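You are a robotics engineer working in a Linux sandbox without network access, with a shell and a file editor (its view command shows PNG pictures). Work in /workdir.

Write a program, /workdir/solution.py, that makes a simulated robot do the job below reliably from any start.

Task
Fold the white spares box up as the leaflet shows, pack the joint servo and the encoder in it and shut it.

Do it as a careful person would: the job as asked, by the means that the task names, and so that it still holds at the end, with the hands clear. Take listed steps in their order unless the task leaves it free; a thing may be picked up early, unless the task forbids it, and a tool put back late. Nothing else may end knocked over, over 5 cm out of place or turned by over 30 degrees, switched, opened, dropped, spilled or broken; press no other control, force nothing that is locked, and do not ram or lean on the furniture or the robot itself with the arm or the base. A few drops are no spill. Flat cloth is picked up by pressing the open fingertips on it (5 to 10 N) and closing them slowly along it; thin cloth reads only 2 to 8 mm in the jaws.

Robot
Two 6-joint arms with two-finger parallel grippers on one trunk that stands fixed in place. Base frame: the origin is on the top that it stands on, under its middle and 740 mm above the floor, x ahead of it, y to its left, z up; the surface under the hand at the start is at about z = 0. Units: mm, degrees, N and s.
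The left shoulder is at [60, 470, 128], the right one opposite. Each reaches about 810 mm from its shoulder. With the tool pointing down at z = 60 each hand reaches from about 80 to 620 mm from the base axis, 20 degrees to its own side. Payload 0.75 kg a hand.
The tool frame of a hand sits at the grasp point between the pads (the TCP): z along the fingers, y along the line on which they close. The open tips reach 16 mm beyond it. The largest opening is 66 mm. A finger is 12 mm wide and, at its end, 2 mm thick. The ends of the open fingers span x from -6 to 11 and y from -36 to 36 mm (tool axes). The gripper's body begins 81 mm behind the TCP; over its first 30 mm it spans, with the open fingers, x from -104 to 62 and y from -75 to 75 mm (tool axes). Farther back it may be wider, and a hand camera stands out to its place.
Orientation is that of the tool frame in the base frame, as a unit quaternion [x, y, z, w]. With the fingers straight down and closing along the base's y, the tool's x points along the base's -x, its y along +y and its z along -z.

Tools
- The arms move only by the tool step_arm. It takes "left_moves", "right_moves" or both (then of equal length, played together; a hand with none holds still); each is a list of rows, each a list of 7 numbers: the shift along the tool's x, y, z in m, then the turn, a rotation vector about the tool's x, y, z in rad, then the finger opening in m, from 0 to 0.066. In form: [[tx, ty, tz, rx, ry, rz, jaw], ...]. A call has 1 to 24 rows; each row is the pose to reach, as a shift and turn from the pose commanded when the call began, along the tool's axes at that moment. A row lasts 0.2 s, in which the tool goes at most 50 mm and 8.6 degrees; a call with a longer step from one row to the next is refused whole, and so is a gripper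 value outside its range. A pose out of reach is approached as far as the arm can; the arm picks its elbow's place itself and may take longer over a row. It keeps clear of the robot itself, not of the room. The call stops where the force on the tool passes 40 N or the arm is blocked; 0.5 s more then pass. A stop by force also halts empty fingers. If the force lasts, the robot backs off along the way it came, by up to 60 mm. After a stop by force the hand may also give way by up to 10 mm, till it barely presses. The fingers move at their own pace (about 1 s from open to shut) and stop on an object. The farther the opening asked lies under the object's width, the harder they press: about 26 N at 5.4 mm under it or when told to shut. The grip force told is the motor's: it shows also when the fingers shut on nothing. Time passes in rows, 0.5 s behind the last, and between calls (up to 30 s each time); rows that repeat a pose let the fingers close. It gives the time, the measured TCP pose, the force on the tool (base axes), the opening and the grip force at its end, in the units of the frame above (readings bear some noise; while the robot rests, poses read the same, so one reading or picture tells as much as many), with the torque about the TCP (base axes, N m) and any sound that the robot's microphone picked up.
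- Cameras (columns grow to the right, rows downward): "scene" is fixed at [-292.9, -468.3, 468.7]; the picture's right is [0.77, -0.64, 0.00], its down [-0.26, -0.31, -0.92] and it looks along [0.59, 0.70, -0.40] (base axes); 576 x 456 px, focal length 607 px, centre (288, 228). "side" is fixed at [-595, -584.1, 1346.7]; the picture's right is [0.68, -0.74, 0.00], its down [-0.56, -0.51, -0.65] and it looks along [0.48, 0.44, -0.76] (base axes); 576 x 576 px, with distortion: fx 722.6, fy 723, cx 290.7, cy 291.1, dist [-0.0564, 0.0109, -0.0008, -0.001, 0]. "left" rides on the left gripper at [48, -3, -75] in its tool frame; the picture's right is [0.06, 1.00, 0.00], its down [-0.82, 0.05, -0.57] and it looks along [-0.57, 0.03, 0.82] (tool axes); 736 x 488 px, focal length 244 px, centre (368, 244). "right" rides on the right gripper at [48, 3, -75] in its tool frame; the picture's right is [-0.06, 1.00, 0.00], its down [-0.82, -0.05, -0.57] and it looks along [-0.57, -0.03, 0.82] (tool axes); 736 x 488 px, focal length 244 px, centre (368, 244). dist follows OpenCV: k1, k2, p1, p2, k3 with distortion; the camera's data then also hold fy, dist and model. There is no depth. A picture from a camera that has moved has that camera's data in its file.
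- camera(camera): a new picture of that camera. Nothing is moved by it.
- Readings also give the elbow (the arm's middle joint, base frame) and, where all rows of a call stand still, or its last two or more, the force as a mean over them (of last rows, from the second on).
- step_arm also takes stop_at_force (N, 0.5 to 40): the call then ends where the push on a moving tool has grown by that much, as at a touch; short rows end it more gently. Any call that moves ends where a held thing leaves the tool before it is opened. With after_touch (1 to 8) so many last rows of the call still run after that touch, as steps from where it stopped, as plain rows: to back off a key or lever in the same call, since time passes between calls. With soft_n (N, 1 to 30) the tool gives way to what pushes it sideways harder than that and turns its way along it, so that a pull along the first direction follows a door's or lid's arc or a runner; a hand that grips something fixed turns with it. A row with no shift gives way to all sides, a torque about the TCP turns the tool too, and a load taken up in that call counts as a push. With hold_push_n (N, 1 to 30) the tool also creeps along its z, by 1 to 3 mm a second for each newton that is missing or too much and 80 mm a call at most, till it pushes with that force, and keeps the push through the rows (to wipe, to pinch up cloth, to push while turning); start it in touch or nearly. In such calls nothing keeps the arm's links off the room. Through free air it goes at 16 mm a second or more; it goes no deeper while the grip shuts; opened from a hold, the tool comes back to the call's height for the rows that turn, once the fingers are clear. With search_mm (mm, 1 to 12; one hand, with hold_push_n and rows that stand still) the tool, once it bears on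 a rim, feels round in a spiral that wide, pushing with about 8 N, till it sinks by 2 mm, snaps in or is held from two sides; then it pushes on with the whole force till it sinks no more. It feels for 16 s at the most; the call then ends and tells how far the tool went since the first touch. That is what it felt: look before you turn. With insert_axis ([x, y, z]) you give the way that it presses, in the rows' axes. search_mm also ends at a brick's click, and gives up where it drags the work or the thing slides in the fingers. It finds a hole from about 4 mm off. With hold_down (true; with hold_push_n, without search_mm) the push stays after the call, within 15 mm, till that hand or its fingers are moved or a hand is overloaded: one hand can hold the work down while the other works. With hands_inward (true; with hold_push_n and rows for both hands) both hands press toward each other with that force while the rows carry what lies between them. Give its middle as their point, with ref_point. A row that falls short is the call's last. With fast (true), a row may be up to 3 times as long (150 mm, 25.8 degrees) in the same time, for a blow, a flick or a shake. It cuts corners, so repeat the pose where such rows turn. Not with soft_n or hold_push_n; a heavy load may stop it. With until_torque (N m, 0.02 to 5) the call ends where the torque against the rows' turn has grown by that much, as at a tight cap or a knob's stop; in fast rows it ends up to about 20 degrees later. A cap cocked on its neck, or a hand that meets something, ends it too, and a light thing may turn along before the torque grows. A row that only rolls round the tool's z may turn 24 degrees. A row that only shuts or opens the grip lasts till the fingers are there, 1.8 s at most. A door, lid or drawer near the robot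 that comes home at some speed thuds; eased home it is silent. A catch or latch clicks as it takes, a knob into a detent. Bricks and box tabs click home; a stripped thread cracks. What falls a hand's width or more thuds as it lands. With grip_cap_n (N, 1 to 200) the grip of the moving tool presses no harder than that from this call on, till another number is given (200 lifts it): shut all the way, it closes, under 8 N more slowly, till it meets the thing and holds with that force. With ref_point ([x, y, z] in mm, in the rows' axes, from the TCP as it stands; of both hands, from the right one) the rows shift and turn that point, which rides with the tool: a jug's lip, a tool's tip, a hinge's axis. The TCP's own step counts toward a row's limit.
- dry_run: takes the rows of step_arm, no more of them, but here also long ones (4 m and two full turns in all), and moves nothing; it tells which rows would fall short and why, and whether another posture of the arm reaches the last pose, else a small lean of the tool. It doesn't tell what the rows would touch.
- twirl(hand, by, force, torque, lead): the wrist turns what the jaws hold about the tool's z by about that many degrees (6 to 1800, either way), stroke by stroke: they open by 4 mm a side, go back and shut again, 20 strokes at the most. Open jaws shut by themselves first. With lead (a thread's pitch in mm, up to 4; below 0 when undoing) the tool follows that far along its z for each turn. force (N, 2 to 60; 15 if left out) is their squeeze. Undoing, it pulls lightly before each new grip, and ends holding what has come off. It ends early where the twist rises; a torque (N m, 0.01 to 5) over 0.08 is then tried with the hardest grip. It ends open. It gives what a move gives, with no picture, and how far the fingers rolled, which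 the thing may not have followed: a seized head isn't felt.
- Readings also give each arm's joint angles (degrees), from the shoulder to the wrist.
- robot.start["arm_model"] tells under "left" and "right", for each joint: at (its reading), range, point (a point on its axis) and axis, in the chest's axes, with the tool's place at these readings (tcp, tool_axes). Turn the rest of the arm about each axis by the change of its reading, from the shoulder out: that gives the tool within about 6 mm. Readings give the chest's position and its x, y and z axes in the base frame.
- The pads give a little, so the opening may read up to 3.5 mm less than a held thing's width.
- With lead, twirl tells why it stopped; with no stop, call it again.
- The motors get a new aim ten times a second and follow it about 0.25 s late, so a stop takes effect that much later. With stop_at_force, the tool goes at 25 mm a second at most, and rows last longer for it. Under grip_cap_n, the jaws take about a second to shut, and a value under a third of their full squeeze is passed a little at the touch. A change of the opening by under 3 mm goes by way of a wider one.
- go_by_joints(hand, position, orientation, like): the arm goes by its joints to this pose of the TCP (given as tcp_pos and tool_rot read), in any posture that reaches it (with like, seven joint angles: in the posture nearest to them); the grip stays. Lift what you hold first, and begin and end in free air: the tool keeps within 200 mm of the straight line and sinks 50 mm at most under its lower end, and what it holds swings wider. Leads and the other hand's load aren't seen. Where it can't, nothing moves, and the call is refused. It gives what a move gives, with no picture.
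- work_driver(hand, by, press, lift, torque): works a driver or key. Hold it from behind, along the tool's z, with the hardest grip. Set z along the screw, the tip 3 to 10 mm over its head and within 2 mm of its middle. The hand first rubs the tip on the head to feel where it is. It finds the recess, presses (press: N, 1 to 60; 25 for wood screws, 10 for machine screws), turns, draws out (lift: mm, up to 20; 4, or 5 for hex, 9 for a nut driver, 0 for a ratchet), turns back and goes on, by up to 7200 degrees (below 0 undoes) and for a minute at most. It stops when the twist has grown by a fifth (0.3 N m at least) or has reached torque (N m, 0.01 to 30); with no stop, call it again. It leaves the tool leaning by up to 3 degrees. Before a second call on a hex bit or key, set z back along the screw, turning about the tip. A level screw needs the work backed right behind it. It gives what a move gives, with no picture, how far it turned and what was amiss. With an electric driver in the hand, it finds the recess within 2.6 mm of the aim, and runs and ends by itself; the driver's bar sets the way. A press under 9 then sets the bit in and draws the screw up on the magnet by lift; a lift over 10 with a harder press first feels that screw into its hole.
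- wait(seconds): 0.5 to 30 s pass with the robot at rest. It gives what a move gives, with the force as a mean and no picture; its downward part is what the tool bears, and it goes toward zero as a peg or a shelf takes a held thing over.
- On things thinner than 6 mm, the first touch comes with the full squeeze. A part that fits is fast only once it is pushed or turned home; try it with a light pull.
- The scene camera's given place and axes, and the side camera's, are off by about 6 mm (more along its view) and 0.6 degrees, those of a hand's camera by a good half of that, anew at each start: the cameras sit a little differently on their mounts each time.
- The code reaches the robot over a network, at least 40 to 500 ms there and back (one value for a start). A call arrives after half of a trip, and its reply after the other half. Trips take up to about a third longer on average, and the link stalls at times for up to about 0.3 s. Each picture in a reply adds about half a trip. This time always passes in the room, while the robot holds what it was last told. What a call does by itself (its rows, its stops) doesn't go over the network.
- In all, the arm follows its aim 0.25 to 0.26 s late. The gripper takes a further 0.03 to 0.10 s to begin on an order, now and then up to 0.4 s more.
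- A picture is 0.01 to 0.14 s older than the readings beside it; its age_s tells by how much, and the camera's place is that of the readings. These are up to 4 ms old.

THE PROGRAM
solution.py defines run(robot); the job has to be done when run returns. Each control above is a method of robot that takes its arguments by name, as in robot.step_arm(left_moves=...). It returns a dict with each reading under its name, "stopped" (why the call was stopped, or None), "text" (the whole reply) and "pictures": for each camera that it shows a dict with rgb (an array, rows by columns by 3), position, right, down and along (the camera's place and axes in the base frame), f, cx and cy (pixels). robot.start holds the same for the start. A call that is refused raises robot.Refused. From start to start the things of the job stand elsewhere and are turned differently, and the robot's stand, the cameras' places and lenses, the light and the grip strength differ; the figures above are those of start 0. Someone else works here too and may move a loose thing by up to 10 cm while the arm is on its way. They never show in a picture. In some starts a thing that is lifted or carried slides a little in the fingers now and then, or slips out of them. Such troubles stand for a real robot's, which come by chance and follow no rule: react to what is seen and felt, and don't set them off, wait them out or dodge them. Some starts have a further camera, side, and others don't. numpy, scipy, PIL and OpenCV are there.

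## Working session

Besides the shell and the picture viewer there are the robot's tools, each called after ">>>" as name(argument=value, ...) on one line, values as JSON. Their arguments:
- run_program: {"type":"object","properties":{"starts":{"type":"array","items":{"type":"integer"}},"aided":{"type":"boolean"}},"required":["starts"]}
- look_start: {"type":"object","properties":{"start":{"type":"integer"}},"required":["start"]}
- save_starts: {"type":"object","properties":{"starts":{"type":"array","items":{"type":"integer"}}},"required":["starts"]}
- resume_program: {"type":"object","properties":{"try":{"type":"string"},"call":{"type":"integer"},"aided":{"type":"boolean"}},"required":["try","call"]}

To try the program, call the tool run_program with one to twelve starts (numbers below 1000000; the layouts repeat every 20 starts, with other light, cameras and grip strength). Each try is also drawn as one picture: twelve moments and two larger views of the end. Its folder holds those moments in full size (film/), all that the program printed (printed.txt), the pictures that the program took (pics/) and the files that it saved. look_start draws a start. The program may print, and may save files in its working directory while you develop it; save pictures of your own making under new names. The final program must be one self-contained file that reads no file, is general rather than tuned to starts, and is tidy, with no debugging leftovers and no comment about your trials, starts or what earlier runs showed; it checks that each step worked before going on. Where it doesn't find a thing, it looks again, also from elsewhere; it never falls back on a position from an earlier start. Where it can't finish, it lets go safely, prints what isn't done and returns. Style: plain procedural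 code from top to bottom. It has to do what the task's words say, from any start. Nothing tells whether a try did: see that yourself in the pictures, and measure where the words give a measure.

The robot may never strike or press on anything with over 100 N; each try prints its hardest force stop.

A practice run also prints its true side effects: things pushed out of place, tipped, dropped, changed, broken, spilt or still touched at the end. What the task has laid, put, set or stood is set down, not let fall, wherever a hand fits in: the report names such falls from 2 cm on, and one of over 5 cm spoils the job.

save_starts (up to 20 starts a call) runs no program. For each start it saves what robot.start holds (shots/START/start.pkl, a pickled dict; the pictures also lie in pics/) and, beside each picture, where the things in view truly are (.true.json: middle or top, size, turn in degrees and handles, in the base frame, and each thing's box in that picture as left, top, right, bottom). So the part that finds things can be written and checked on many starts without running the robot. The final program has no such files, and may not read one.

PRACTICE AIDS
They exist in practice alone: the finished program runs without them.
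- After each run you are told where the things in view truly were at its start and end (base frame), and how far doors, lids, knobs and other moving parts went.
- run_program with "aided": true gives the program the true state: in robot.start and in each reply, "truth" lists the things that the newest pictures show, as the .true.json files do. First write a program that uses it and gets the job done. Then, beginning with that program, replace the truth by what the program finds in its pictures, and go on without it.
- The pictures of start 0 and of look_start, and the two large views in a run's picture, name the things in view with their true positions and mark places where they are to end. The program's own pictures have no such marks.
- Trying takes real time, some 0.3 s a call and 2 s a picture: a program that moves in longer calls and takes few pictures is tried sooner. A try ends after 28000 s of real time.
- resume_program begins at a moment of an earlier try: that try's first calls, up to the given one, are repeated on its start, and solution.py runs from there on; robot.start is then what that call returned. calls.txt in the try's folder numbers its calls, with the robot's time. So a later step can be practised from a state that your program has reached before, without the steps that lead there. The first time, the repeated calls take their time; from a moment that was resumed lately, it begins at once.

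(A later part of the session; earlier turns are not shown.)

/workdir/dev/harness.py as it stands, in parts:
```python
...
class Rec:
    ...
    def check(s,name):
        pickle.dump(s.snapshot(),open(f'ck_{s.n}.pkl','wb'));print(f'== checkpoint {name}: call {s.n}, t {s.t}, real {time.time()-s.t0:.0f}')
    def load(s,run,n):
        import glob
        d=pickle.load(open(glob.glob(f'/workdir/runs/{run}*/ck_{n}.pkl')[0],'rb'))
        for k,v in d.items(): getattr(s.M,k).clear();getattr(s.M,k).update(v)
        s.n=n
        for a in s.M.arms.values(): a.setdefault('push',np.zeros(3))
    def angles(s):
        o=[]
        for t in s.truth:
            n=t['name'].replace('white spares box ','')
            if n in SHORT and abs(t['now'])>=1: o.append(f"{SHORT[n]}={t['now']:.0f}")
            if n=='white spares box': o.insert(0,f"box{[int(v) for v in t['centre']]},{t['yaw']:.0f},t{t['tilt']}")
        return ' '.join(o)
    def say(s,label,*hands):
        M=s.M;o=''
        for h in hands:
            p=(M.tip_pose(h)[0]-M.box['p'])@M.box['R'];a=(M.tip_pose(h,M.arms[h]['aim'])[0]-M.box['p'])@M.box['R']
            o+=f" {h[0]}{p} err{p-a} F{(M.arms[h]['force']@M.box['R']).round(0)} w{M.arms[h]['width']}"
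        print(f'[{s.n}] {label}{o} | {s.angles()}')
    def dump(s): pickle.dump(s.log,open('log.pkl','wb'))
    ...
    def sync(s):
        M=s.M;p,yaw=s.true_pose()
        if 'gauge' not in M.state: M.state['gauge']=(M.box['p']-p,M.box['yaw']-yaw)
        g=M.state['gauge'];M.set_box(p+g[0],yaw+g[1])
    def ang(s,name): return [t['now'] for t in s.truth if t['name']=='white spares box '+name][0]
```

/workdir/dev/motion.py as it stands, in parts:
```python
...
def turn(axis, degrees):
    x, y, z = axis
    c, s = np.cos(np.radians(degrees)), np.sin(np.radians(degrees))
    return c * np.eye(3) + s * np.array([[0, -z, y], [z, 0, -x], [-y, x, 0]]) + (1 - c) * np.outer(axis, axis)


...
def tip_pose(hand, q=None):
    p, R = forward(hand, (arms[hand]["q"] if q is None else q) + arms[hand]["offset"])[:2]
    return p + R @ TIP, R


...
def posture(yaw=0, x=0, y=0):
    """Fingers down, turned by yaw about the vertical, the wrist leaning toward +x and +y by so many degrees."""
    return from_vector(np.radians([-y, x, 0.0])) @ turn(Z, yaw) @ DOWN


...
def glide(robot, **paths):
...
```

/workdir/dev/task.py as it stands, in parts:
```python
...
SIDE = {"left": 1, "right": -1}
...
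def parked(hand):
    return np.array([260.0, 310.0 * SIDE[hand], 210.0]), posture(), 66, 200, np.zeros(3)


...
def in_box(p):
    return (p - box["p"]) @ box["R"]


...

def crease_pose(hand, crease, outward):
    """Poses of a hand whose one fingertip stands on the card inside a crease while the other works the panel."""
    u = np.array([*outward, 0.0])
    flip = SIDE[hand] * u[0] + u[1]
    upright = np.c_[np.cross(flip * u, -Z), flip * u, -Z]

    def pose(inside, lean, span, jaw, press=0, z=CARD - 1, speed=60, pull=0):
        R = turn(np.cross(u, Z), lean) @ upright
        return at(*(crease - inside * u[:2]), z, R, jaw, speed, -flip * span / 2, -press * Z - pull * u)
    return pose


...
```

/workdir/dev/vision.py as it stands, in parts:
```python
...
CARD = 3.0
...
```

>>> resume_program(try="021_start11", call=44, aided=true)

```text
start 11: the program crashed; ended at 183 s after 35 calls; force stops 0; side effects: spares box is still touched; picture: runs/022_start11/film.png
truly, at the start (base frame, mm): white spares box middle [225.0, 24.0, 2.0], turned 18.0 degrees; joint servo middle [158.0, -214.0, 10.0], turned -31.0 degrees; white spares box inside top [225.0, 25.0, 3.0], turned 18.0 degrees; encoder middle [461.0, -129.0, 10.0], turned -26.0 degrees; white spares box right side middle [322.0, 55.0, 2.0], turned to -0.0 degrees (shut 90.0, open 0.0); white spares box right front ear middle [354.0, -48.0, 2.0], turned to -0.0 degrees (shut 90.0, open 0.0); white spares box right back ear middle [289.0, 155.0, 2.0], turned to 0.0 degrees (shut 90.0, open 0.0); white spares box front wall middle [258.0, -77.0, 2.0], turned to -0.0 degrees (shut 90.0, open 0.0); white spares box wall top middle [266.0, -104.0, 2.0], turned to -0.0 degrees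 (shut 90.0, open 0.0); white spares box back wall middle [193.0, 125.0, 2.0], turned to -0.0 degrees (shut 90.0, open 0.0); white spares box inner wall middle [275.0, -130.0, 2.0], turned to 0.0 degrees (shut 90.0, open 0.0); leaflet middle [607.0, 26.0, 133.0], turned -90.0 degrees; red patch lead middle [317.0, -291.0, 3.0]; white spares box left side middle [129.0, -7.0, 2.0], turned to -0.0 degrees (shut 90.0, open 0.0); white spares box right lid wing middle [248.0, 252.0, 2.0], turned to 0.0 degrees (shut 90.0, open 0.0); white spares box left front ear middle [162.0, -109.0, 2.0], turned to -0.0 degrees (shut 90.0, open 0.0)
truly, at the end (base frame, mm): white spares box middle [227.0, 35.0, 2.0], turned 5.0 degrees; joint servo middle [158.0, -214.0, 10.0], turned -31.0 degrees; white spares box inside top [227.0, 37.0, 3.0], turned 5.0 degrees; encoder middle [461.0, -129.0, 10.0], turned -26.0 degrees; white spares box left side middle [129.0, 27.0, 12.0], turned to 26.1 degrees (shut 90.0, open 0.0); white spares box left back ear middle [121.0, 132.0, 13.0], turned to 0.5 degrees (shut 90.0, open 0.0); white spares box left front ear middle [138.0, -80.0, 12.0], turned to 0.3 degrees (shut 90.0, open 0.0); white spares box back wall middle [219.0, 141.0, 2.0], turned to 0.1 degrees (shut 90.0, open 0.0); white spares box front wall middle [236.0, -71.0, 2.0], turned to 0.4 degrees (shut 90.0, open 0.0); white spares box wall top middle [239.0, -98.0, 2.0], turned to 0.1 degrees (shut 90.0, open 0.0); white spares box right side middle [319.0, 43.0, 20.0], turned to 50.1 degrees (shut 90.0, open 0.0); white spares box inner wall middle [241.0, -126.0, 2.0], turned to -0.0 degrees (shut 90.0, open 0.0); white spares box right back ear middle [310.0, 148.0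, 20.0], turned to 0.2 degrees (shut 90.0, open 0.0); white spares box right front ear middle [328.0, -64.0, 20.0], turned to 0.1 degrees (shut 90.0, open 0.0); white spares box left lid wing middle [119.0, 237.0, 2.0], turned to 0.2 degrees (shut 90.0, open 0.0); white spares box lid middle [210.0, 242.0, 2.0], turned to -0.2 degrees (shut 90.0, open 0.0)
truly, parts that move: white spares box right side turns from 90 (shut) to 0 (open) degrees: -0 at the start, -0 to 89.9 on the way, 50.1 at the end; white spares box right front ear turns from 90 (shut) to 0 (open) degrees: -0 at the start, -0 to 0.1 on the way, 0.1 at the end; white spares box right back ear turns from 90 (shut) to 0 (open) degrees: 0 at the start, 0 to 0.2 on the way, 0.2 at the end; white spares box front wall turns from 90 (shut) to 0 (open) degrees: -0 at the start, -0 to 0.6 on the way, 0.4 at the end; white spares box wall top turns from 90 (shut) to 0 (open) degrees: -0 at the start, -0 to 0.2 on the way, 0.1 at the end; white spares box back wall turns from 90 (shut) to 0 (open) degrees: -0 at the start, -0.1 to 0.2 on the way, 0.1 at the end; white spares box inner wall turns from 90 (shut) to 0 (open) degrees: 0 at the start, 0 to 0 on the way, -0 at the end; white spares box left side turns from 90 (shut) to 0 (open) degrees: -0 at the start, -0.2 to 26.1 on the way, 26.1 at the end
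err[-0.8  0.8 -0.3] F[-2.  4. -1.] w65.6 | box[207, 41, 2],4,t0 RS=6
[53] turned 13 55 l[88.2 -0.6 21.6] err[ 6.  -0.6 -1. ] F[ 5. -3. 14.] w45.5 | box[204, 40, 2],4,t0 RS=52
[54] rest l[96.1 -0.2  8.8] err[-0.5 -0.2 -1.2] F[-3.  3. -2.] w65.7 | box[204, 41, 2],4,t0 RS=26
[56] turned 17 48 l[77.7 -0.7 20.1] err[ 1.5 -0.7  1.1] F[ 3.  4. 16.] w43.5 | box[205, 40, 2],4,t0 RS=86
[57] shut l[77.6 -1.2 21.5] err[14.9 -1.2 15.9] F[ 6. 10. 31.] w38.8 | box[205, 40, 2],4,t0 RS=89
[59] rest l[92.6 -0.6  9.7] err[ 0.5 -0.6 -0.3] F[ 2. -5. -0.] w66.2 | box[203, 41, 2],4,t0 RS=51
   table, card, level 2.2 2.3 -0.5
[64] pinch l[-93.9  -0.1   2.1] err[ 0.7 -0.1  0.1] F[-0. -3. 23.] w54.9 | box[203, 41, 2],4,t0 RS=51
[65] lifted l[-84.9   0.1   6.1] err[ 9.1  0.1 -2.6] F[ 0.  1. 15.] w36.2 | box[202, 41, 2],4,t0 RS=51
[66] rest l[-96.1  -0.9  11.6] err[ 0.8 -0.9  1.6] F[ 1. -2. -1.] w65.9 | box[203, 42, 2],4,t0 RS=51
   table, card, level -0.9 2.3 -2.8
[69] pinch l[-96.5  -0.5   2.7] err[-1.9 -0.5  1.9] F[-1.  3. 24.] w54.7 | box[203, 42, 2],4,t0 RS=51
[70] lifted l[-87.9  -0.3   4.8] err[ 6.1 -0.3 -3.9] F[ 1. -3. 14.] w22.9 | box[203, 42, 2],4,t0 RS=51
[71] rest l[-96.4  -2.1  12.1] err[ 0.5 -2.1  2.1] F[ 0. -5. -0.] w66.0 | box[214, 43, 2],4,t0 RS=50
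   table, card, level -0.5 2.3 -2.4
[74] pinch l[-95.5  -0.5   1. ] err[-0.8 -0.5 -0. ] F[-1.  3. 18.] w56.0 | box[217, 43, 2],4,t0 RS=50
[75] lifted l[-94.5  -0.6   8. ] err[-0.5 -0.6 -0.7] F[-5.  5. 16.] w54.9 | box[217, 43, 2],4,t0 LS=16 RS=50
[76] turned l[-75.    1.5   6.7] err[  6.    1.5 -17.2] F[-3.  7.  2.] w0.0 | box[214, 43, 2],4,t0 LS=4 RS=50
[77] rest l[-95.9  -0.9  10.7] err[ 1.  -0.9  0.7] F[ 0. -4.  0.] w65.9 | box[223, 37, 2],4,t0 LS=4 RS=50
Traceback (most recent call last):
  File "solution.py", line 12, in run
    bend(robot,'left',c,u,w,robot.ang(name),48); robot.sync()
    ~~~~^^^^^^^^^^^^^^^^^^^^^^^^^^^^^^^^^^^^^^^
  File "/workdir/dev/task.py", line 133, in bend
    glide(robot, grip_cap_n=7, **{hand: legs})
    ~~~~~^^^^^^^^^^^^^^^^^^^^^^^^^^^^^^^^^^^^^
  File "/workdir/dev/motion.py", line 175, in glide
    raise Trouble("stopped: " + str(reply["stopped"]))
motion.Trouble: stopped: stopped in row 13 (left hand): the held thing left the tool; the commanded pose is now the measured one
```

```bash
cd /workdir; head -20 runs/022_start11/printed.txt | cut -c1-200
```

```text
   table, card, level 0.9 3.2 -2.0
[48] pinch l[93.4  1.3  2.1] err[-1.2  1.3 -0. ] F[-5. 12. 19.] w54.8 | box[207, 44, 2],4,t0
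[49] lifted l[92.5  1.7  8.5] err[-1.5  1.7 -1.1] F[ 6. -6. 24.] w54.1 | box[207, 44, 2],4,t0 RS=16
[50] turned l[75.2  0.8  6.3] err[ -5.8   0.8 -17.6] F[ 0. -4.  2.] w0.3 | box[212, 42, 2],4,t0 RS=6
[51] rest l[96.1  0.8  9.7] err[-0.8  0.8 -0.3] F[-2.  4. -1.] w65.6 | box[207, 41, 2],4,t0 RS=6
[53] turned 13 55 l[88.2 -0.6 21.6] err[ 6.  -0.6 -1. ] F[ 5. -3. 14.] w45.5 | box[204, 40, 2],4,t0 RS=52
[54] rest l[96.1 -0.2  8.8] err[-0.5 -0.2 -1.2] F[-3.  3. -2.] w65.7 | box[204, 41, 2],4,t0 RS=26
[56] turned 17 48 l[77.7 -0.7 20.1] err[ 1.5 -0.7  1.1] F[ 3.  4. 16.] w43.5 | box[205, 40, 2],4,t0 RS=86
[57] shut l[77.6 -1.2 21.5] err[14.9 -1.2 15.9] F[ 6. 10. 31.] w38.8 | box[205, 40, 2],4,t0 RS=89
[59] rest l[92.6 -0.6  9.7] err[ 0.5 -0.6 -0.3] F[ 2. -5. -0.] w66.2 | box[203, 41, 2],4,t0 RS=51
   table, card, level 2.2 2.3 -0.5
[64] pinch l[-93.9  -0.1   2.1] err[ 0.7 -0.1  0.1] F[-0. -3. 23.] w54.9 | box[203, 41, 2],4,t0 RS=51
[65] lifted l[-84.9   0.1   6.1] err[ 9.1  0.1 -2.6] F[ 0.  1. 15.] w36.2 | box[202, 41, 2],4,t0 RS=51
[66] rest l[-96.1  -0.9  11.6] err[ 0.8 -0.9  1.6] F[ 1. -2. -1.] w65.9 | box[203, 42, 2],4,t0 RS=51
   table, card, level -0.9 2.3 -2.8
[69] pinch l[-96.5  -0.5   2.7] err[-1.9 -0.5  1.9] F[-1.  3. 24.] w54.7 | box[203, 42, 2],4,t0 RS=51
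[70] lifted l[-87.9  -0.3   4.8] err[ 6.1 -0.3 -3.9] F[ 1. -3. 14.] w22.9 | box[203, 42, 2],4,t0 RS=51
[71] rest l[-96.4  -2.1  12.1] err[ 0.5 -2.1  2.1] F[ 0. -5. -0.] w66.0 | box[214, 43, 2],4,t0 RS=50
   table, card, level -0.5 2.3 -2.4
[74] pinch l[-95.5  -0.5   1. ] err[-0.8 -0.5 -0. ] F[-1.  3. 18.] w56.0 | box[217, 43, 2],4,t0 RS=50
```

```bash
cd /workdir; mkdir -p ck; cp runs/006*/ck_*.pkl runs/007*/ck_*.pkl ck/ 2>/dev/null; cat > solution.py <<'EOF'
import sys; sys.path.insert(0,'/workdir/dev')
import task as M
from task import *
from harness import Rec
def run(robot):
    robot=Rec(robot,M); robot.load('007',44); robot.sync()
    name,c,u,width='right side',(76.5,0),(1,0),48.9
    glide(robot,left=[at(c[0]+20*u[0],c[1],60,posture(-90),66,200)],right=[at(-30,0,60,posture(90,0,-35),0,200)])
    pose=crease_pose('left',np.array(c),u)
    H=posture(90,0,-35)
    for lean,pull,press in [(-8,5,4),(-8,8,4),(-8,11,4),(-8,14,4),(-8,11,8),(-15,11,4),(-25,11,4),(-4,11,4),(-15,8,4),(-25,8,4)]:
        robot.sync()
        R=pose(0,lean,0,0)[1]; Rb=box['R'].T@R; s=np.sign(Rb[0,1])
        far=lambda x,z,push=(0,0,0),speed=60: at(x,0,z,Rb,66,speed,s*33,push)
        try:
            glide(robot,left=[far(130,12),far(130,0,speed=30),far(130,0,(0,0,-press))],right=[at(-30,0,12,H,0),at(-30,0,3,H,0,30),at(-30,0,3,H,0,30,0,(0,0,-18))])
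            glide(robot,left=[far(125.4,0,(-pull,0,-press),15)],right=[at(-30,0,3,H,0,30,0,(pull/2,0,-18))])
            p0=in_box(tip_pose('left')[0]+33*s*tip_pose('left')[1][:,1]);f0=arms['left']['force']
            glide(robot,left=[far(124.6,9,(-pull,0,1),15)])
            p1=in_box(tip_pose('left')[0]+33*s*tip_pose('left')[1][:,1])
            print((lean,pull,press),p0,f0,p1,arms['left']['force'],'angle',robot.ang(name),robot.angles())
            glide(robot,left=[far(132,12)],right=[at(-30,0,3,H,0,30),at(-30,0,12,H,0,30)])
        except Trouble as e:
            print(e)
            glide(robot,left=[far(132,12)],right=[at(-30,0,12,H,0,30)])
    glide(robot,right=[at(-30,-30,100,H,0,200),parked('right')])
    inside=12.6;w=61.5
    for up,pull,cap in [(-4,7,11),(-3,7,11),(-2,7,11),(-1,7,11),(-3,7,7),(-2,7,7),(-2,0,7),(-2,0,11),(-1,7,7)]:
        robot.sync()
        try:
            glide(robot,grip_cap_n=200,left=[pose(inside,up,66,66,z=10),pose(inside,up,66,66,speed=30),pose(inside,up,66,66,3)]+[pose(inside,up,w,w-4,3)]*3+[pose(inside,up,w,w-4,19,pull=pull)])
            p,R=tip_pose('left');a=(box['R'].T@R)[2,1];w1=arms['left']['width'];z=in_box(p)[2];f1=robot.log[-1][3]['left_gripper_force']
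            glide(robot,grip_cap_n=cap,left=[pose(inside,up,w,w-12,19,pull=pull)]*3+[pose(inside,8,w,w-12,19,pull=pull)])
            print((up,pull,cap),f'z {z:.1f} lean {np.degrees(a):.1f} w {w1} {f1} ->',arms['left']['width'],'angle',robot.ang(name),'F',arms['left']['force'],robot.angles())
        except Trouble as e: print(e)
        glide(robot,left=[pose(inside,8,66,66,5),pose(inside,8,66,66,z=10)])
    robot.dump()
EOF
```

```text
(no output)
```

>>> resume_program(try="022_start11", call=44, aided=true)

```text
start 11: the program ran to its end; ended at 289 s after 69 calls; force stops 0; side effects: none; picture: runs/023_start11/film.png
truly, at the start (base frame, mm): white spares box middle [225.0, 24.0, 2.0], turned 18.0 degrees; joint servo middle [158.0, -214.0, 10.0], turned -31.0 degrees; white spares box inside top [225.0, 25.0, 3.0], turned 18.0 degrees; encoder middle [461.0, -129.0, 10.0], turned -26.0 degrees; white spares box right side middle [322.0, 55.0, 2.0], turned to -0.0 degrees (shut 90.0, open 0.0); white spares box right front ear middle [354.0, -48.0, 2.0], turned to -0.0 degrees (shut 90.0, open 0.0); white spares box right back ear middle [289.0, 155.0, 2.0], turned to 0.0 degrees (shut 90.0, open 0.0); white spares box front wall middle [258.0, -77.0, 2.0], turned to -0.0 degrees (shut 90.0, open 0.0); white spares box wall top middle [266.0, -104.0, 2.0], turned to -0.0 degrees (shut 90.0, open 0.0); white spares box back wall middle [193.0, 125.0, 2.0], turned to -0.0 degrees (shut 90.0, open 0.0); white spares box inner wall middle [275.0, -130.0, 2.0], turned to 0.0 degrees (shut 90.0, open 0.0); leaflet middle [607.0, 26.0, 133.0], turned -90.0 degrees; red patch lead middle [317.0, -291.0, 3.0]; white spares box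 left side middle [129.0, -7.0, 2.0], turned to -0.0 degrees (shut 90.0, open 0.0); white spares box right lid wing middle [248.0, 252.0, 2.0], turned to 0.0 degrees (shut 90.0, open 0.0); white spares box left front ear middle [162.0, -109.0, 2.0], turned to -0.0 degrees (shut 90.0, open 0.0)
truly, at the end (base frame, mm): white spares box middle [175.0, 39.0, 2.0], turned 14.0 degrees; joint servo middle [158.0, -214.0, 10.0], turned -31.0 degrees; white spares box inside top [174.0, 40.0, 3.0], turned 14.0 degrees; encoder middle [461.0, -129.0, 10.0], turned -26.0 degrees; white spares box right side middle [273.0, 63.0, 2.0], turned to 0.2 degrees (shut 90.0, open 0.0); white spares box right front ear middle [299.0, -41.0, 2.0], turned to 0.2 degrees (shut 90.0, open 0.0); white spares box right back ear middle [247.0, 166.0, 2.0], turned to 0.3 degrees (shut 90.0, open 0.0); white spares box front wall middle [201.0, -65.0, 2.0], turned to 0.1 degrees (shut 90.0, open 0.0); white spares box back wall middle [149.0, 142.0, 2.0], turned to 0.1 degrees (shut 90.0, open 0.0); white spares box wall top middle [208.0, -92.0, 2.0], turned to 0.2 degrees (shut 90.0, open 0.0); white spares box inner wall middle [215.0, -118.0, 2.0], turned to -0.0 degrees (shut 90.0, open 0.0); white spares box left side middle [77.0, 14.0, 2.0], turned to 0.1 degrees (shut 90.0, open 0.0); white spares box right lid wing middle [211.0, 265.0, 2.0], turned to 0.6 degrees (shut 90.0, open 0.0); white spares box left front ear middle [103.0, -90.0, 2.0], turned to 0.0 degrees (shut 90.0, open 0.0); white spares box left back ear middle [51.0, 116.0, 2.0], turned to 0.1 degrees (shut 90.0, open 0.0); red patch lead middle [317.0, -291.0, 3.0]
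truly, parts that move: white spares box right side turns from 90 (shut) to 0 (open) degrees: -0 at the start, -0 to 12.6 on the way, 0.2 at the end; white spares box right front ear turns from 90 (shut) to 0 (open) degrees: -0 at the start, -0 to 0.2 on the way, 0.2 at the end; white spares box right back ear turns from 90 (shut) to 0 (open) degrees: 0 at the start, 0 to 0.3 on the way, 0.3 at the end; white spares box front wall turns from 90 (shut) to 0 (open) degrees: -0 at the start, -0 to 0.3 on the way, 0.1 at the end; white spares box wall top turns from 90 (shut) to 0 (open) degrees: -0 at the start, -0 to 0.2 on the way, 0.2 at the end; white spares box back wall turns from 90 (shut) to 0 (open) degrees: -0 at the start, -0.1 to 0.1 on the way, 0.1 at the end; white spares box inner wall turns from 90 (shut) to 0 (open) degrees: 0 at the start, 0 to 0 on the way, -0 at the end; white spares box left side turns from 90 (shut) to 0 (open) degrees: -0 at the start, -0 to 0.1 on the way, 0.1 at the end
(-8, 5, 4) [123.8   1.1   0.8] [-0.9  7.5 -0.7] [123.3   1.3   7.7] [ 6.1 -1.7 -2.8] angle 8.3 box[211, 43, 2],5,t0 RS=8
(-8, 8, 4) [123.7  -0.1   0.8] [ 9.4 -3.   3. ] [122.4   1.4   7.4] [ 9.9 -2.6 -1.8] angle 8.0 box[210, 45, 2],5,t0 RS=8
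(-8, 11, 4) [123.5   0.1   0.8] [13.1 -2.8  3.2] [121.7   2.7   5.8] [16.  -6.  -2.2] angle 6.1 box[209, 46, 2],6,t0 RS=6
(-8, 14, 4) [123.1   0.1   1. ] [16.2 -1.   1.6] [121.3   3.1   5.9] [21.5 -8.2 -0.6] angle 6.5 box[207, 47, 2],8,t0 RS=6
(-8, 11, 8) [124.    1.1   0.9] [12.7 -2.9  6.5] [122.    3.3   7.1] [10.2  3.2 -3.1] angle 8.1 box[206, 48, 2],8,t0 RS=8
(-15, 11, 4) [123.5   1.2   1.2] [10.6  1.1 -0.6] [122.7   2.    7.6] [18.1 -8.9  0.2] angle 8.0 box[206, 50, 2],9,t0 RS=8
(-25, 11, 4) [123.8   0.8   1.5] [11.8  0.   2.3] [103.7  -4.8  10.1] [ 5.5 -5.8 -0.1] angle 0.7 box[206, 50, 2],9,t0
(-4, 11, 4) [123.5   0.3   0.7] [13.7 -3.4  1.6] [122.2   2.    6.4] [ 8.7  4.3 -4.3] angle 7.5 box[205, 51, 2],10,t0 RS=8
(-15, 8, 4) [123.5   0.9   1.1] [12.8 -4.7  5.8] [122.8   0.9   8.2] [10.1 -1.4 -2.5] angle 8.9 box[205, 51, 2],10,t0 RS=9
(-25, 8, 4) [123.5  -0.6   1.8] [ 8.8 -0.8  4.5] [109.2  -2.5   9.9] [ 6.2 -8.3  0.3] angle 0.8 box[205, 51, 2],10,t0
(-4, 7, 11) z 2.5 lean -3.3 w 59.1 4.3 -> 48.2 angle 1.0 F [ 8.4 -0.3 21.9] box[200, 49, 2],11,t0 RS=1
(-3, 7, 11) z 1.7 lean -2.4 w 59.0 3.3 -> 51.2 angle 11.8 F [10.  -0.6 22.6] box[191, 48, 2],11,t0 RS=12
(-2, 7, 11) z 1.7 lean -2.1 w 59.6 5.6 -> 59.0 angle 12.1 F [11.  -4.8 23.9] box[187, 46, 2],11,t0 RS=12
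(-1, 7, 11) z 2.1 lean -1.1 w 58.7 4.5 -> 48.0 angle 0.2 F [ 6.8 -3.9 22.3] box[185, 44, 2],12,t0
(-3, 7, 7) z 1.7 lean -2.3 w 58.9 2.9 -> 50.1 angle 0.2 F [ 8.   1.7 18.3] box[180, 43, 2],13,t0
(-2, 7, 7) z 1.8 lean -2.1 w 59.7 4.2 -> 59.6 angle 12.1 F [ 9.7 -3.4 23. ] box[173, 41, 2],14,t0 RS=12
(-2, 0, 7) z 1.8 lean -2.2 w 58.6 3.5 -> 58.1 angle 12.6 F [ 0.5  2.1 22.7] box[175, 40, 2],14,t0 RS=13
(-2, 0, 11) z 1.8 lean -2.1 w 60.3 7.1 -> 59.6 angle 12.2 F [ 3.2 -2.9 22.9] box[176, 39, 2],14,t0 RS=12
(-1, 7, 7) z 2.1 lean -1.1 w 58.8 4.7 -> 58.3 angle 10.8 F [10.6 -3.4 23.5] box[176, 39, 2],14,t0 RS=11
```

```bash
cd /workdir
python3 - <<'EOF'
s=open('dev/task.py').read()
i=s.index('def crease_pose')
s=s[:i]+'''def other(hand):
    return HANDS[1 - HANDS.index(hand)]


def holding(hand, x, y, z=CARD, jaw=50, speed=30, push=(0, 0, 0), lean=35):
    return at(x, y, z, posture(-90 * SIDE[hand], 0, lean * SIDE[hand]), jaw, speed, 0, push)


def hold(hand, x, y, jaw=50):
    """The way of a hand that comes to hold the card down with both fingertips."""
    return [holding(hand, x, y, 75, jaw, 200), holding(hand, x, y, 16, jaw, 120), holding(hand, x, y, CARD + 3, jaw),
            holding(hand, x, y, CARD + 3, jaw, push=(0, 0, -18))]


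def unhold(hand, x, y, jaw=50):
    return [holding(hand, x, y, CARD + 3, jaw), holding(hand, x, y, 16, jaw, 60), holding(hand, x, y, 75, jaw, 150)]


def crease_pose(hand, crease, outward, jaw=30):
    """Poses, measured from a crease, of the pad that works the panel beyond it."""
    u = np.array([*outward, 0.0])
    flip = SIDE[hand] * u[0] + u[1]
    upright = np.c_[np.cross(flip * u, -Z), flip * u, -Z]

    def pose(out, z, push=(0, 0), speed=50, lean=-8, away=0):
        R = turn(X, -away * SIDE[hand]) @ turn(np.cross(u, Z), lean) @ upright
        return at(*(crease + out * u[:2]), z, R, jaw, speed, flip * jaw / 2, push[0] * u + push[1] * Z)
    return pose


def spoke(degrees):
    return np.array([np.cos(np.radians(degrees)), np.sin(np.radians(degrees))])


def fold_up(robot, hand, crease, outward, width, angle, rest, away=25):
    pose = crease_pose(hand, np.array(crease), outward)
    path = [pose(width + 6, 14, speed=120), pose(width + 6, 0, speed=30), pose(width + 6, 0, (0, -4)), pose(width, 0, (-8, -4), 15)]
    path += [pose(*width * spoke(a), -8 * spoke(a) + 2 * spoke(a + 90), speed) for a, speed in ((10, 20), (25, 40))]
    glide(robot, **{hand: path})
    robot.say('lifted', hand, other(hand))

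    def behind(a, force=4):
        place = 0.74 * width * spoke(a) + CARD / 2 * (spoke(a - 90) + [0, 1])
        return pose(*place, force * spoke(a + 90), away=away * min(1, (a - 45) / 60))

    path = [pose(*width * spoke(40), -6 * spoke(40) + 2 * spoke(130)), pose(0.42 * width, 0.72 * width, (-4, 0), away=away / 3)]
    glide(robot, **{hand: path + [behind(a) for a in np.linspace(90, angle, 4)]})
    robot.say('folded', hand, other(hand))
    robot.wait(seconds=rest)
    glide(robot, **{hand: [behind(a, 0) for a in np.linspace(angle, 70, 4)[1:]] + [pose(0.5 * width, 80, speed=120, away=away)]})
    robot.say('rest', hand)
'''
open('dev/task.py','w').write(s)
EOF
cat > solution.py <<'EOF'
import sys; sys.path.insert(0,'/workdir/dev')
import task as M
from task import *
from harness import Rec
def run(robot):
    robot=Rec(robot,M); robot.load('007',44); robot.sync()
    for s,rest in ((1,4),(-1,15)):
        c,u=np.array([76.5*s,0]),(s,0)
        pose=crease_pose('left',c,u)
        glide(robot,left=[pose(55,90,speed=200,away=25),pose(55,75,speed=200)],right=[holding('right',-25*s,-50,90,speed=200)])
        glide(robot,right=hold('right',-25*s,0))
        fold_up(robot,'left',c,u,48.9,140,rest)
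        glide(robot,right=unhold('right',-25*s,0)+[holding('right',0,-70,100,speed=200)],left=[at(60*s,40,100,posture(-90,0,25),30,200)]); robot.sync()
    robot.check('sides')
    robot.dump()
EOF
```

```text
(no output)
```

>>> resume_program(try="023_start11", call=44, aided=true)

```text
start 11: the program ran to its end; ended at 144 s after 14 calls; force stops 0; side effects: none; picture: runs/024_start11/film.png
truly, at the start (base frame, mm): white spares box middle [225.0, 24.0, 2.0], turned 18.0 degrees; joint servo middle [158.0, -214.0, 10.0], turned -31.0 degrees; white spares box inside top [225.0, 25.0, 3.0], turned 18.0 degrees; encoder middle [461.0, -129.0, 10.0], turned -26.0 degrees; white spares box right side middle [322.0, 55.0, 2.0], turned to -0.0 degrees (shut 90.0, open 0.0); white spares box right front ear middle [354.0, -48.0, 2.0], turned to -0.0 degrees (shut 90.0, open 0.0); white spares box right back ear middle [289.0, 155.0, 2.0], turned to 0.0 degrees (shut 90.0, open 0.0); white spares box front wall middle [258.0, -77.0, 2.0], turned to -0.0 degrees (shut 90.0, open 0.0); white spares box wall top middle [266.0, -104.0, 2.0], turned to -0.0 degrees (shut 90.0, open 0.0); white spares box back wall middle [193.0, 125.0, 2.0], turned to -0.0 degrees (shut 90.0, open 0.0); white spares box inner wall middle [275.0, -130.0, 2.0], turned to 0.0 degrees (shut 90.0, open 0.0); leaflet middle [607.0, 26.0, 133.0], turned -90.0 degrees; red patch lead middle [317.0, -291.0, 3.0]; white spares box left side middle [129.0, -7.0, 2.0], turned to -0.0 degrees (shut 90.0, open 0.0); white spares box right lid wing middle [248.0, 252.0, 2.0], turned to 0.0 degrees (shut 90.0, open 0.0); white spares box left front ear middle [162.0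, -109.0, 2.0], turned to -0.0 degrees (shut 90.0, open 0.0)
truly, at the end (base frame, mm): white spares box middle [210.0, 41.0, 2.0], turned 5.0 degrees; joint servo middle [158.0, -214.0, 10.0], turned -31.0 degrees; white spares box inside top [210.0, 43.0, 3.0], turned 5.0 degrees; encoder middle [461.0, -129.0, 10.0], turned -26.0 degrees; white spares box front wall middle [220.0, -65.0, 2.0], turned to 0.0 degrees (shut 90.0, open 0.0); white spares box left side middle [109.0, 32.0, 2.0], turned to 0.1 degrees (shut 90.0, open 0.0); white spares box left back ear middle [100.0, 137.0, 2.0], turned to 0.1 degrees (shut 90.0, open 0.0); white spares box wall top middle [223.0, -92.0, 2.0], turned to 0.2 degrees (shut 90.0, open 0.0); white spares box inner wall middle [225.0, -120.0, 2.0], turned to 0.0 degrees (shut 90.0, open 0.0); white spares box back wall middle [200.0, 147.0, 2.0], turned to -0.0 degrees (shut 90.0, open 0.0); white spares box right front ear middle [321.0, -56.0, 2.0], turned to 0.0 degrees (shut 90.0, open 0.0); white spares box left front ear middle [120.0, -75.0, 2.0], turned to 0.1 degrees (shut 90.0, open 0.0); white spares box right side middle [311.0, 51.0, 2.0], turned to 0.3 degrees (shut 90.0, open 0.0); white spares box left lid wing middle [100.0, 242.0, 2.0], turned to 0.2 degrees (shut 90.0, open 0.0); white spares box lid middle [191.0, 248.0, 2.0], turned to 0.0 degrees (shut 90.0, open 0.0); white spares box right back ear middle [301.0, 156.0, 2.0], turned to 0.2 degrees (shut 90.0, open 0.0)
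truly, parts that move: white spares box right side turns from 90 (shut) to 0 (open) degrees: -0 at the start, -0 to 0.3 on the way, 0.3 at the end; white spares box right front ear turns from 90 (shut) to 0 (open) degrees: -0 at the start, -0 to 0.1 on the way, 0 at the end; white spares box right back ear turns from 90 (shut) to 0 (open) degrees: 0 at the start, 0 to 0.2 on the way, 0.2 at the end; white spares box front wall turns from 90 (shut) to 0 (open) degrees: -0 at the start, -0 to -0 on the way, 0 at the end; white spares box wall top turns from 90 (shut) to 0 (open) degrees: -0 at the start, -0 to 0.2 on the way, 0.2 at the end; white spares box back wall turns from 90 (shut) to 0 (open) degrees: -0 at the start, -0.1 to 0.1 on the way, -0 at the end; white spares box inner wall turns from 90 (shut) to 0 (open) degrees: 0 at the start, 0 to 0 on the way, 0 at the end; white spares box left side turns from 90 (shut) to 0 (open) degrees: -0 at the start, -0 to 0.1 on the way, 0.1 at the end
[47] lifted l[90.7 -3.  20.7] err[-15.3  -3.   -2. ] F[ 6. -9.  1.] w30.1 r[-28.    0.2   6.1] err[-3.   0.2  0.1] F[ 0.  4. 17.] w50.1 | box[209, 42, 2],5,t0
[48] folded l[29.1  2.4 24.9] err[-5.7  1.5 -2.9] F[ 1. -2.  0.] w30.1 r[-28.1   0.1   6.1] err[-3.1  0.1  0.1] F[ 2.  4. 17.] w50.1 | box[209, 42, 2],5,t0
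[50] rest l[86.1 -0.7 81.3] err[ 0.  -1.6 -0.6] F[ 1. -0. -2.] w30.1 | box[209, 42, 2],5,t0
[54] lifted l[-115.7    1.6   25.6] err[-9.8  1.6  2.8] F[ 0. -1.  5.] w30.1 r[23.3 -0.2  6.6] err[-1.7 -0.2  0.6] F[-0.  1. 17.] w49.8 | box[210, 42, 2],5,t0
[55] folded l[-57.    7.6  13.8] err[-22.1   6.8 -14. ] F[ 0.  2. -2.] w30.1 r[23.3 -0.3  6.6] err[-1.7 -0.3  0.6] F[ 1.  1. 16.] w49.8 | box[210, 42, 2],5,t0
[57] rest l[-109.2    1.9   73.6] err[-23.1   1.1  -8.2] F[ 1. -5.  0.] w30.1 | box[209, 41, 2],5,t0
== checkpoint sides: call 58, t 144.4, real 114
```

```bash
cd /workdir; cat > solution.py <<'EOF'
import sys; sys.path.insert(0,'/workdir/dev')
import task as M
from task import *
from harness import Rec
def run(robot):
    robot=Rec(robot,M); robot.load('007',44); robot.sync()
    s=1;width=48.9;name='right side'
    c,u=np.array([76.5*s,0]),(s,0)
    pose=crease_pose('left',c,u)
    glide(robot,left=[pose(55,90,speed=200,away=25),pose(55,75,speed=200)],right=[holding('right',-25*s,-50,90,speed=200)])
    glide(robot,right=hold('right',-25*s,0))
    for jaw,lean,split,dwell in [(30,-8,1,0),(66,-8,1,0),(66,-8,0,0),(66,-8,0,3),(30,-12,1,0),(30,-12,0,3),(45,-8,1,0),(45,-8,0,3)]:
        P=crease_pose('left',c,u,jaw); pose=lambda *a,**k:P(*a,**k,lean=lean)
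        path = [pose(width + 6, 14, speed=120), pose(width + 6, 0, speed=30), pose(width + 6, 0, (0, -4)), pose(width, 0, (-8, -4), 15)]+[pose(width, 0, (-8, -4), 15)]*dwell
        if split:
            glide(robot,left=path);path=[];robot.say('pull','left')
        glide(robot,left=path+[pose(*width * spoke(10), -8 * spoke(10) + 2 * spoke(100), 20)])
        robot.say(str((jaw,lean,split,dwell)),'left')
        glide(robot,left=[pose(width+6,14)]);robot.sync()
    robot.dump()
EOF
```

```text
(no output)
```

>>> resume_program(try="024_start11", call=44, aided=true)

```text
start 11: the program ran to its end; ended at 137 s after 22 calls; force stops 0; side effects: spares box is still touched; picture: runs/025_start11/film.png
truly, at the start (base frame, mm): white spares box middle [225.0, 24.0, 2.0], turned 18.0 degrees; joint servo middle [158.0, -214.0, 10.0], turned -31.0 degrees; white spares box inside top [225.0, 25.0, 3.0], turned 18.0 degrees; encoder middle [461.0, -129.0, 10.0], turned -26.0 degrees; white spares box right side middle [322.0, 55.0, 2.0], turned to -0.0 degrees (shut 90.0, open 0.0); white spares box right front ear middle [354.0, -48.0, 2.0], turned to -0.0 degrees (shut 90.0, open 0.0); white spares box right back ear middle [289.0, 155.0, 2.0], turned to 0.0 degrees (shut 90.0, open 0.0); white spares box front wall middle [258.0, -77.0, 2.0], turned to -0.0 degrees (shut 90.0, open 0.0); white spares box wall top middle [266.0, -104.0, 2.0], turned to -0.0 degrees (shut 90.0, open 0.0); white spares box back wall middle [193.0, 125.0, 2.0], turned to -0.0 degrees (shut 90.0, open 0.0); white spares box inner wall middle [275.0, -130.0, 2.0], turned to 0.0 degrees (shut 90.0, open 0.0); leaflet middle [607.0, 26.0, 133.0], turned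 -90.0 degrees; red patch lead middle [317.0, -291.0, 3.0]; white spares box left side middle [129.0, -7.0, 2.0], turned to -0.0 degrees (shut 90.0, open 0.0); white spares box right lid wing middle [248.0, 252.0, 2.0], turned to 0.0 degrees (shut 90.0, open 0.0); white spares box left front ear middle [162.0, -109.0, 2.0], turned to -0.0 degrees (shut 90.0, open 0.0)
truly, at the end (base frame, mm): white spares box middle [205.0, 43.0, 2.0], turned 7.0 degrees; joint servo middle [158.0, -214.0, 10.0], turned -31.0 degrees; white spares box inside top [204.0, 45.0, 3.0], turned 7.0 degrees; encoder middle [461.0, -129.0, 10.0], turned -26.0 degrees; white spares box right side middle [305.0, 55.0, 2.0], turned to 0.5 degrees (shut 90.0, open 0.0); white spares box left side middle [104.0, 30.0, 2.0], turned to 0.1 degrees (shut 90.0, open 0.0); white spares box front wall middle [218.0, -63.0, 2.0], turned to 0.0 degrees (shut 90.0, open 0.0); white spares box right front ear middle [318.0, -51.0, 2.0], turned to 0.0 degrees (shut 90.0, open 0.0); white spares box right back ear middle [292.0, 160.0, 2.0], turned to 0.2 degrees (shut 90.0, open 0.0); white spares box back wall middle [191.0, 148.0, 2.0], turned to 0.1 degrees (shut 90.0, open 0.0); white spares box left front ear middle [118.0, -76.0, 2.0], turned to 0.1 degrees (shut 90.0, open 0.0); white spares box wall top middle [221.0, -90.0, 2.0], turned to 0.2 degrees (shut 90.0, open 0.0); white spares box left back ear middle [91.0, 135.0, 2.0], turned to 0.1 degrees (shut 90.0, open 0.0); white spares box inner wall middle [225.0, -118.0, 2.0], turned to 0.0 degrees (shut 90.0, open 0.0); white spares box right lid wing middle [269.0, 263.0, 2.0], turned to 0.6 degrees (shut 90.0, open 0.0); white spares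 box lid middle [179.0, 249.0, 2.0], turned to -0.0 degrees (shut 90.0, open 0.0)
truly, parts that move: white spares box right side turns from 90 (shut) to 0 (open) degrees: -0 at the start, -0 to 7.7 on the way, 0.5 at the end; white spares box right front ear turns from 90 (shut) to 0 (open) degrees: -0 at the start, -0 to 0.1 on the way, 0 at the end; white spares box right back ear turns from 90 (shut) to 0 (open) degrees: 0 at the start, 0 to 0.2 on the way, 0.2 at the end; white spares box front wall turns from 90 (shut) to 0 (open) degrees: -0 at the start, -0 to -0 on the way, 0 at the end; white spares box wall top turns from 90 (shut) to 0 (open) degrees: -0 at the start, -0 to 0.2 on the way, 0.2 at the end; white spares box back wall turns from 90 (shut) to 0 (open) degrees: -0 at the start, -0.1 to 0.1 on the way, 0.1 at the end; white spares box inner wall turns from 90 (shut) to 0 (open) degrees: 0 at the start, 0 to 0 on the way, 0 at the end; white spares box left side turns from 90 (shut) to 0 (open) degrees: -0 at the start, -0 to 0.1 on the way, 0.1 at the end
[47] pull l[108.2   0.6   3. ] err[-2.3  0.6  0.9] F[ 9. -3.  3.] w31.2 | box[211, 43, 2],5,t0
[48] (30, -8, 1, 0) l[106.2   1.4   9.4] err[-3.6  1.4 -1.2] F[11. -6. -2.] w31.7 | box[210, 43, 2],5,t0 RS=7
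[50] pull l[90.9 -0.3  5.7] err[-1.9 -0.3  1.1] F[11. -7.  7.] w66.1 | box[210, 42, 2],5,t0
[51] (66, -8, 1, 0) l[89.7  0.4 11. ] err[-2.3  0.4 -2.1] F[ 13. -10.  -1.] w66.1 | box[209, 43, 2],5,t0 RS=7
[53] (66, -8, 0, 0) l[89.3  1.4 11.4] err[-2.7  1.4 -1.7] F[ 8. -3. -2.] w66.1 | box[208, 43, 2],6,t0 RS=7
[55] (66, -8, 0, 3) l[89.7  1.7 11.7] err[-2.2  1.7 -1.3] F[11. -5. -2.] w66.1 | box[207, 43, 2],6,t0 RS=8
[57] pull l[108.1   0.2   4.2] err[-2.7  0.2  1.1] F[ 8. -2.  4.] w31.2 | box[207, 43, 2],6,t0
[58] (30, -12, 1, 0) l[107.2   1.1  10.3] err[-2.8  1.1 -1.3] F[ 15. -12.  -0.] w31.8 | box[206, 43, 2],6,t0 RS=7
[60] (30, -12, 0, 3) l[107.3   1.3   8.5] err[-2.7  1.3 -3.1] F[ 15. -13.  -1.] w31.8 | box[205, 43, 2],7,t0 RS=5
[62] pull l[100.7   1.1   4.1] err[-2.4  1.1  0.9] F[ 5.  3. -2.] w46.7 | box[205, 43, 2],7,t0
[63] (45, -8, 1, 0) l[99.7  1.4 10. ] err[-2.7  1.4 -1.6] F[ 8. -1. -2.] w46.6 | box[205, 43, 2],7,t0 RS=8
[65] (45, -8, 0, 3) l[99.9  0.4  9.5] err[-2.5  0.3 -2.1] F[12. -6. -1.] w46.7 | box[205, 43, 2],7,t0 RS=6
```

View /workdir/runs/024_start11/film.png

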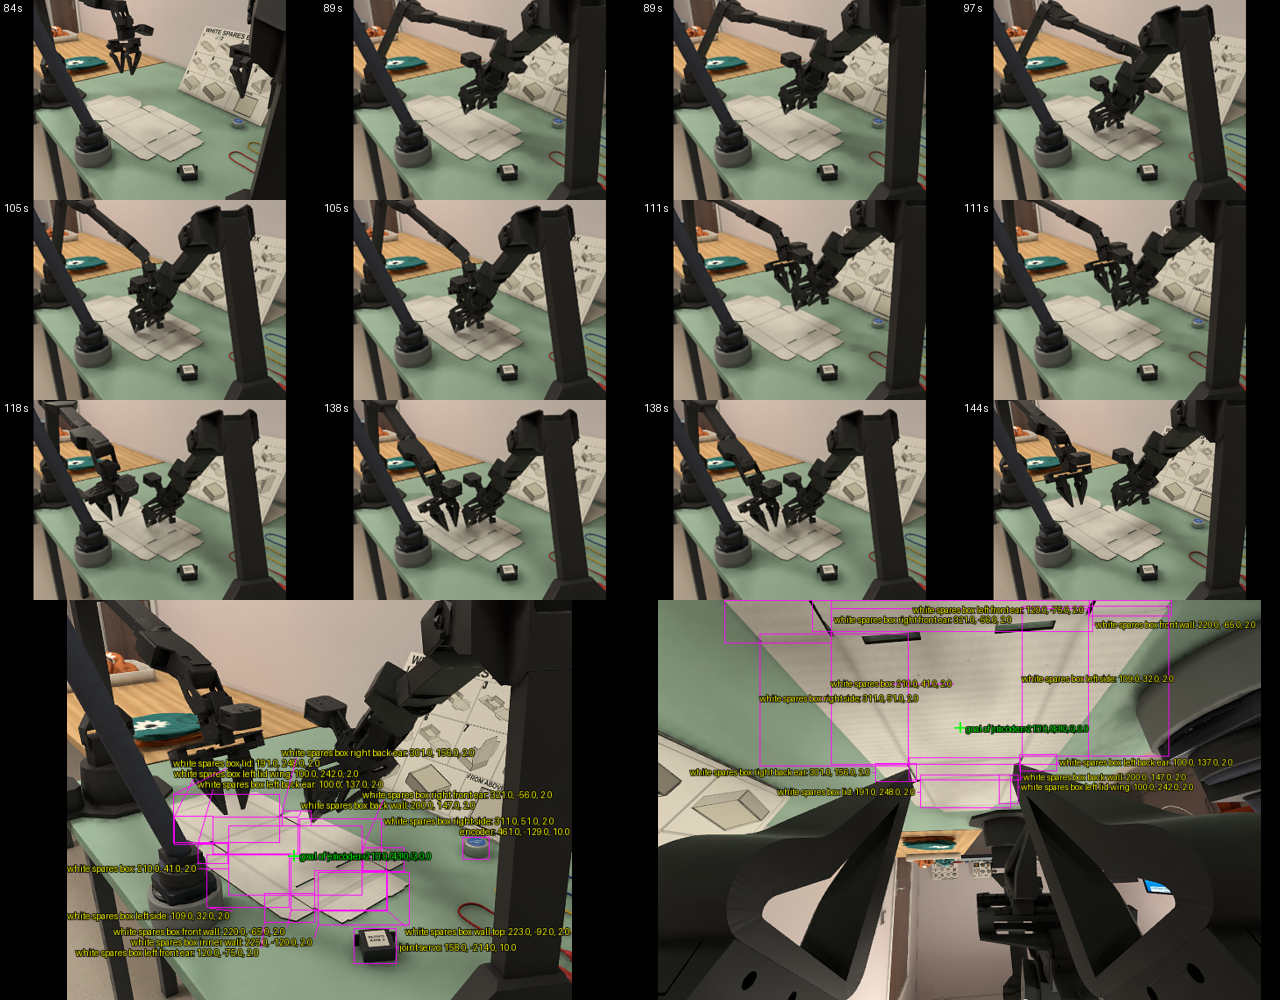

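```bash
cd /workdir; tail -16 runs/024_start11/calls.txt | cut -c1-250; python3 - <<'EOF'
import pickle
L=pickle.load(open('runs/024_start11/log.pkl','rb'))
for n,name,k,r in L:
    if n in(53,54,55,56): print(n,name,{a:b for a,b in r.items() if a not in('truth',) and not a.startswith('right') and 'chest' not in a},len(k.get('left_moves',[])))
EOF
```

```text
43 83.9 s step_arm
44 83.9 s camera
45 89.3 s step_arm
46 92.7 s step_arm
47 96.7 s step_arm
48 100.3 s step_arm
49 105.1 s wait
50 108.1 s step_arm
51 111.1 s step_arm
52 114.2 s step_arm
53 117.5 s step_arm
54 119.0 s step_arm
55 122.6 s step_arm
56 138.3 s wait
57 141.3 s step_arm
58 144.4 s step_arm
53 step_arm {'stopped': None, 't': 117.5, 'left_tcp_pos': [99.9, 39.5, 91.4], 'left_tool_rot': [0.658, 0.751, 0.057, 0.023], 'left_wrist_force': [0.1, -0.4, 0.4], 'left_ft_torque': [0.12, 0.05, 0.07], 'left_grip_width': 30.1, 'left_gripper_force': 0.0, 'left_joint angles': [87.6, 20.1, 0.0, 89.3, -6.6, 73.7, 7.2], 'left_elbow': [62.7, 309.9, 390.7]} 0
54 step_arm {'stopped': None, 't': 119.0, 'left_tcp_pos': [101.3, 41.1, 40.4], 'left_tool_rot': [0.656, 0.753, 0.057, 0.023], 'left_wrist_force': [0.5, -0.7, 5.0], 'left_ft_torque': [0.01, 0.14, -0.14], 'left_grip_width': 30.1, 'left_gripper_force': 0.0, 'left_joint angles': [87.5, 23.7, 0.0, 94.1, -7.1, 65.3, 8.4], 'left_elbow': [67.6, 295.2, 377.3], 'left hand out of reach, approached as far as the arm can': "row 3 (row 3: the arm would meet the robot's body; short by 9.0 mm and 0.0 degrees)", "left joints allow a turn about the tool's z of": [50.0, -160.0]} 16
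55 step_arm {'stopped': None, 't': 122.6, 'left_tcp_pos': [160.8, 59.0, 26.1], 'left_tool_rot': [0.632, 0.752, -0.085, 0.167], 'left_wrist_force': [0.2, 2.3, -1.9], 'left_ft_torque': [-0.13, -0.04, -0.03], 'left_grip_width': 30.1, 'left_gripper_force': 0.0, 'left_joint angles': [78.1, 12.6, 0.0, 118.2, -8.7, 28.3, 4.9], 'left_elbow': [82.2, 350.1, 406.7], "left joints allow a turn about the tool's z of": [180.0, -170.0]} 14
56 wait {'stopped': None, 't': 138.3, 'left_tcp_pos': [161.4, 57.8, 27.9], 'left_tool_rot': [0.631, 0.752, -0.087, 0.169], 'left_wrist_force': [-0.1, -0.7, -1.4], 'left_mean force': [-0.47, 0.3, -1.5], 'left_ft_torque': [-0.03, -0.03, -0.03], 'left_grip_width': 30.1, 'left_gripper_force': 0.0, 'left_joint angles': [78.1, 12.5, 0.0, 118.0, -8.5, 28.4, 4.7], 'left_elbow': [84.6, 350.8, 407.2]} 0
```

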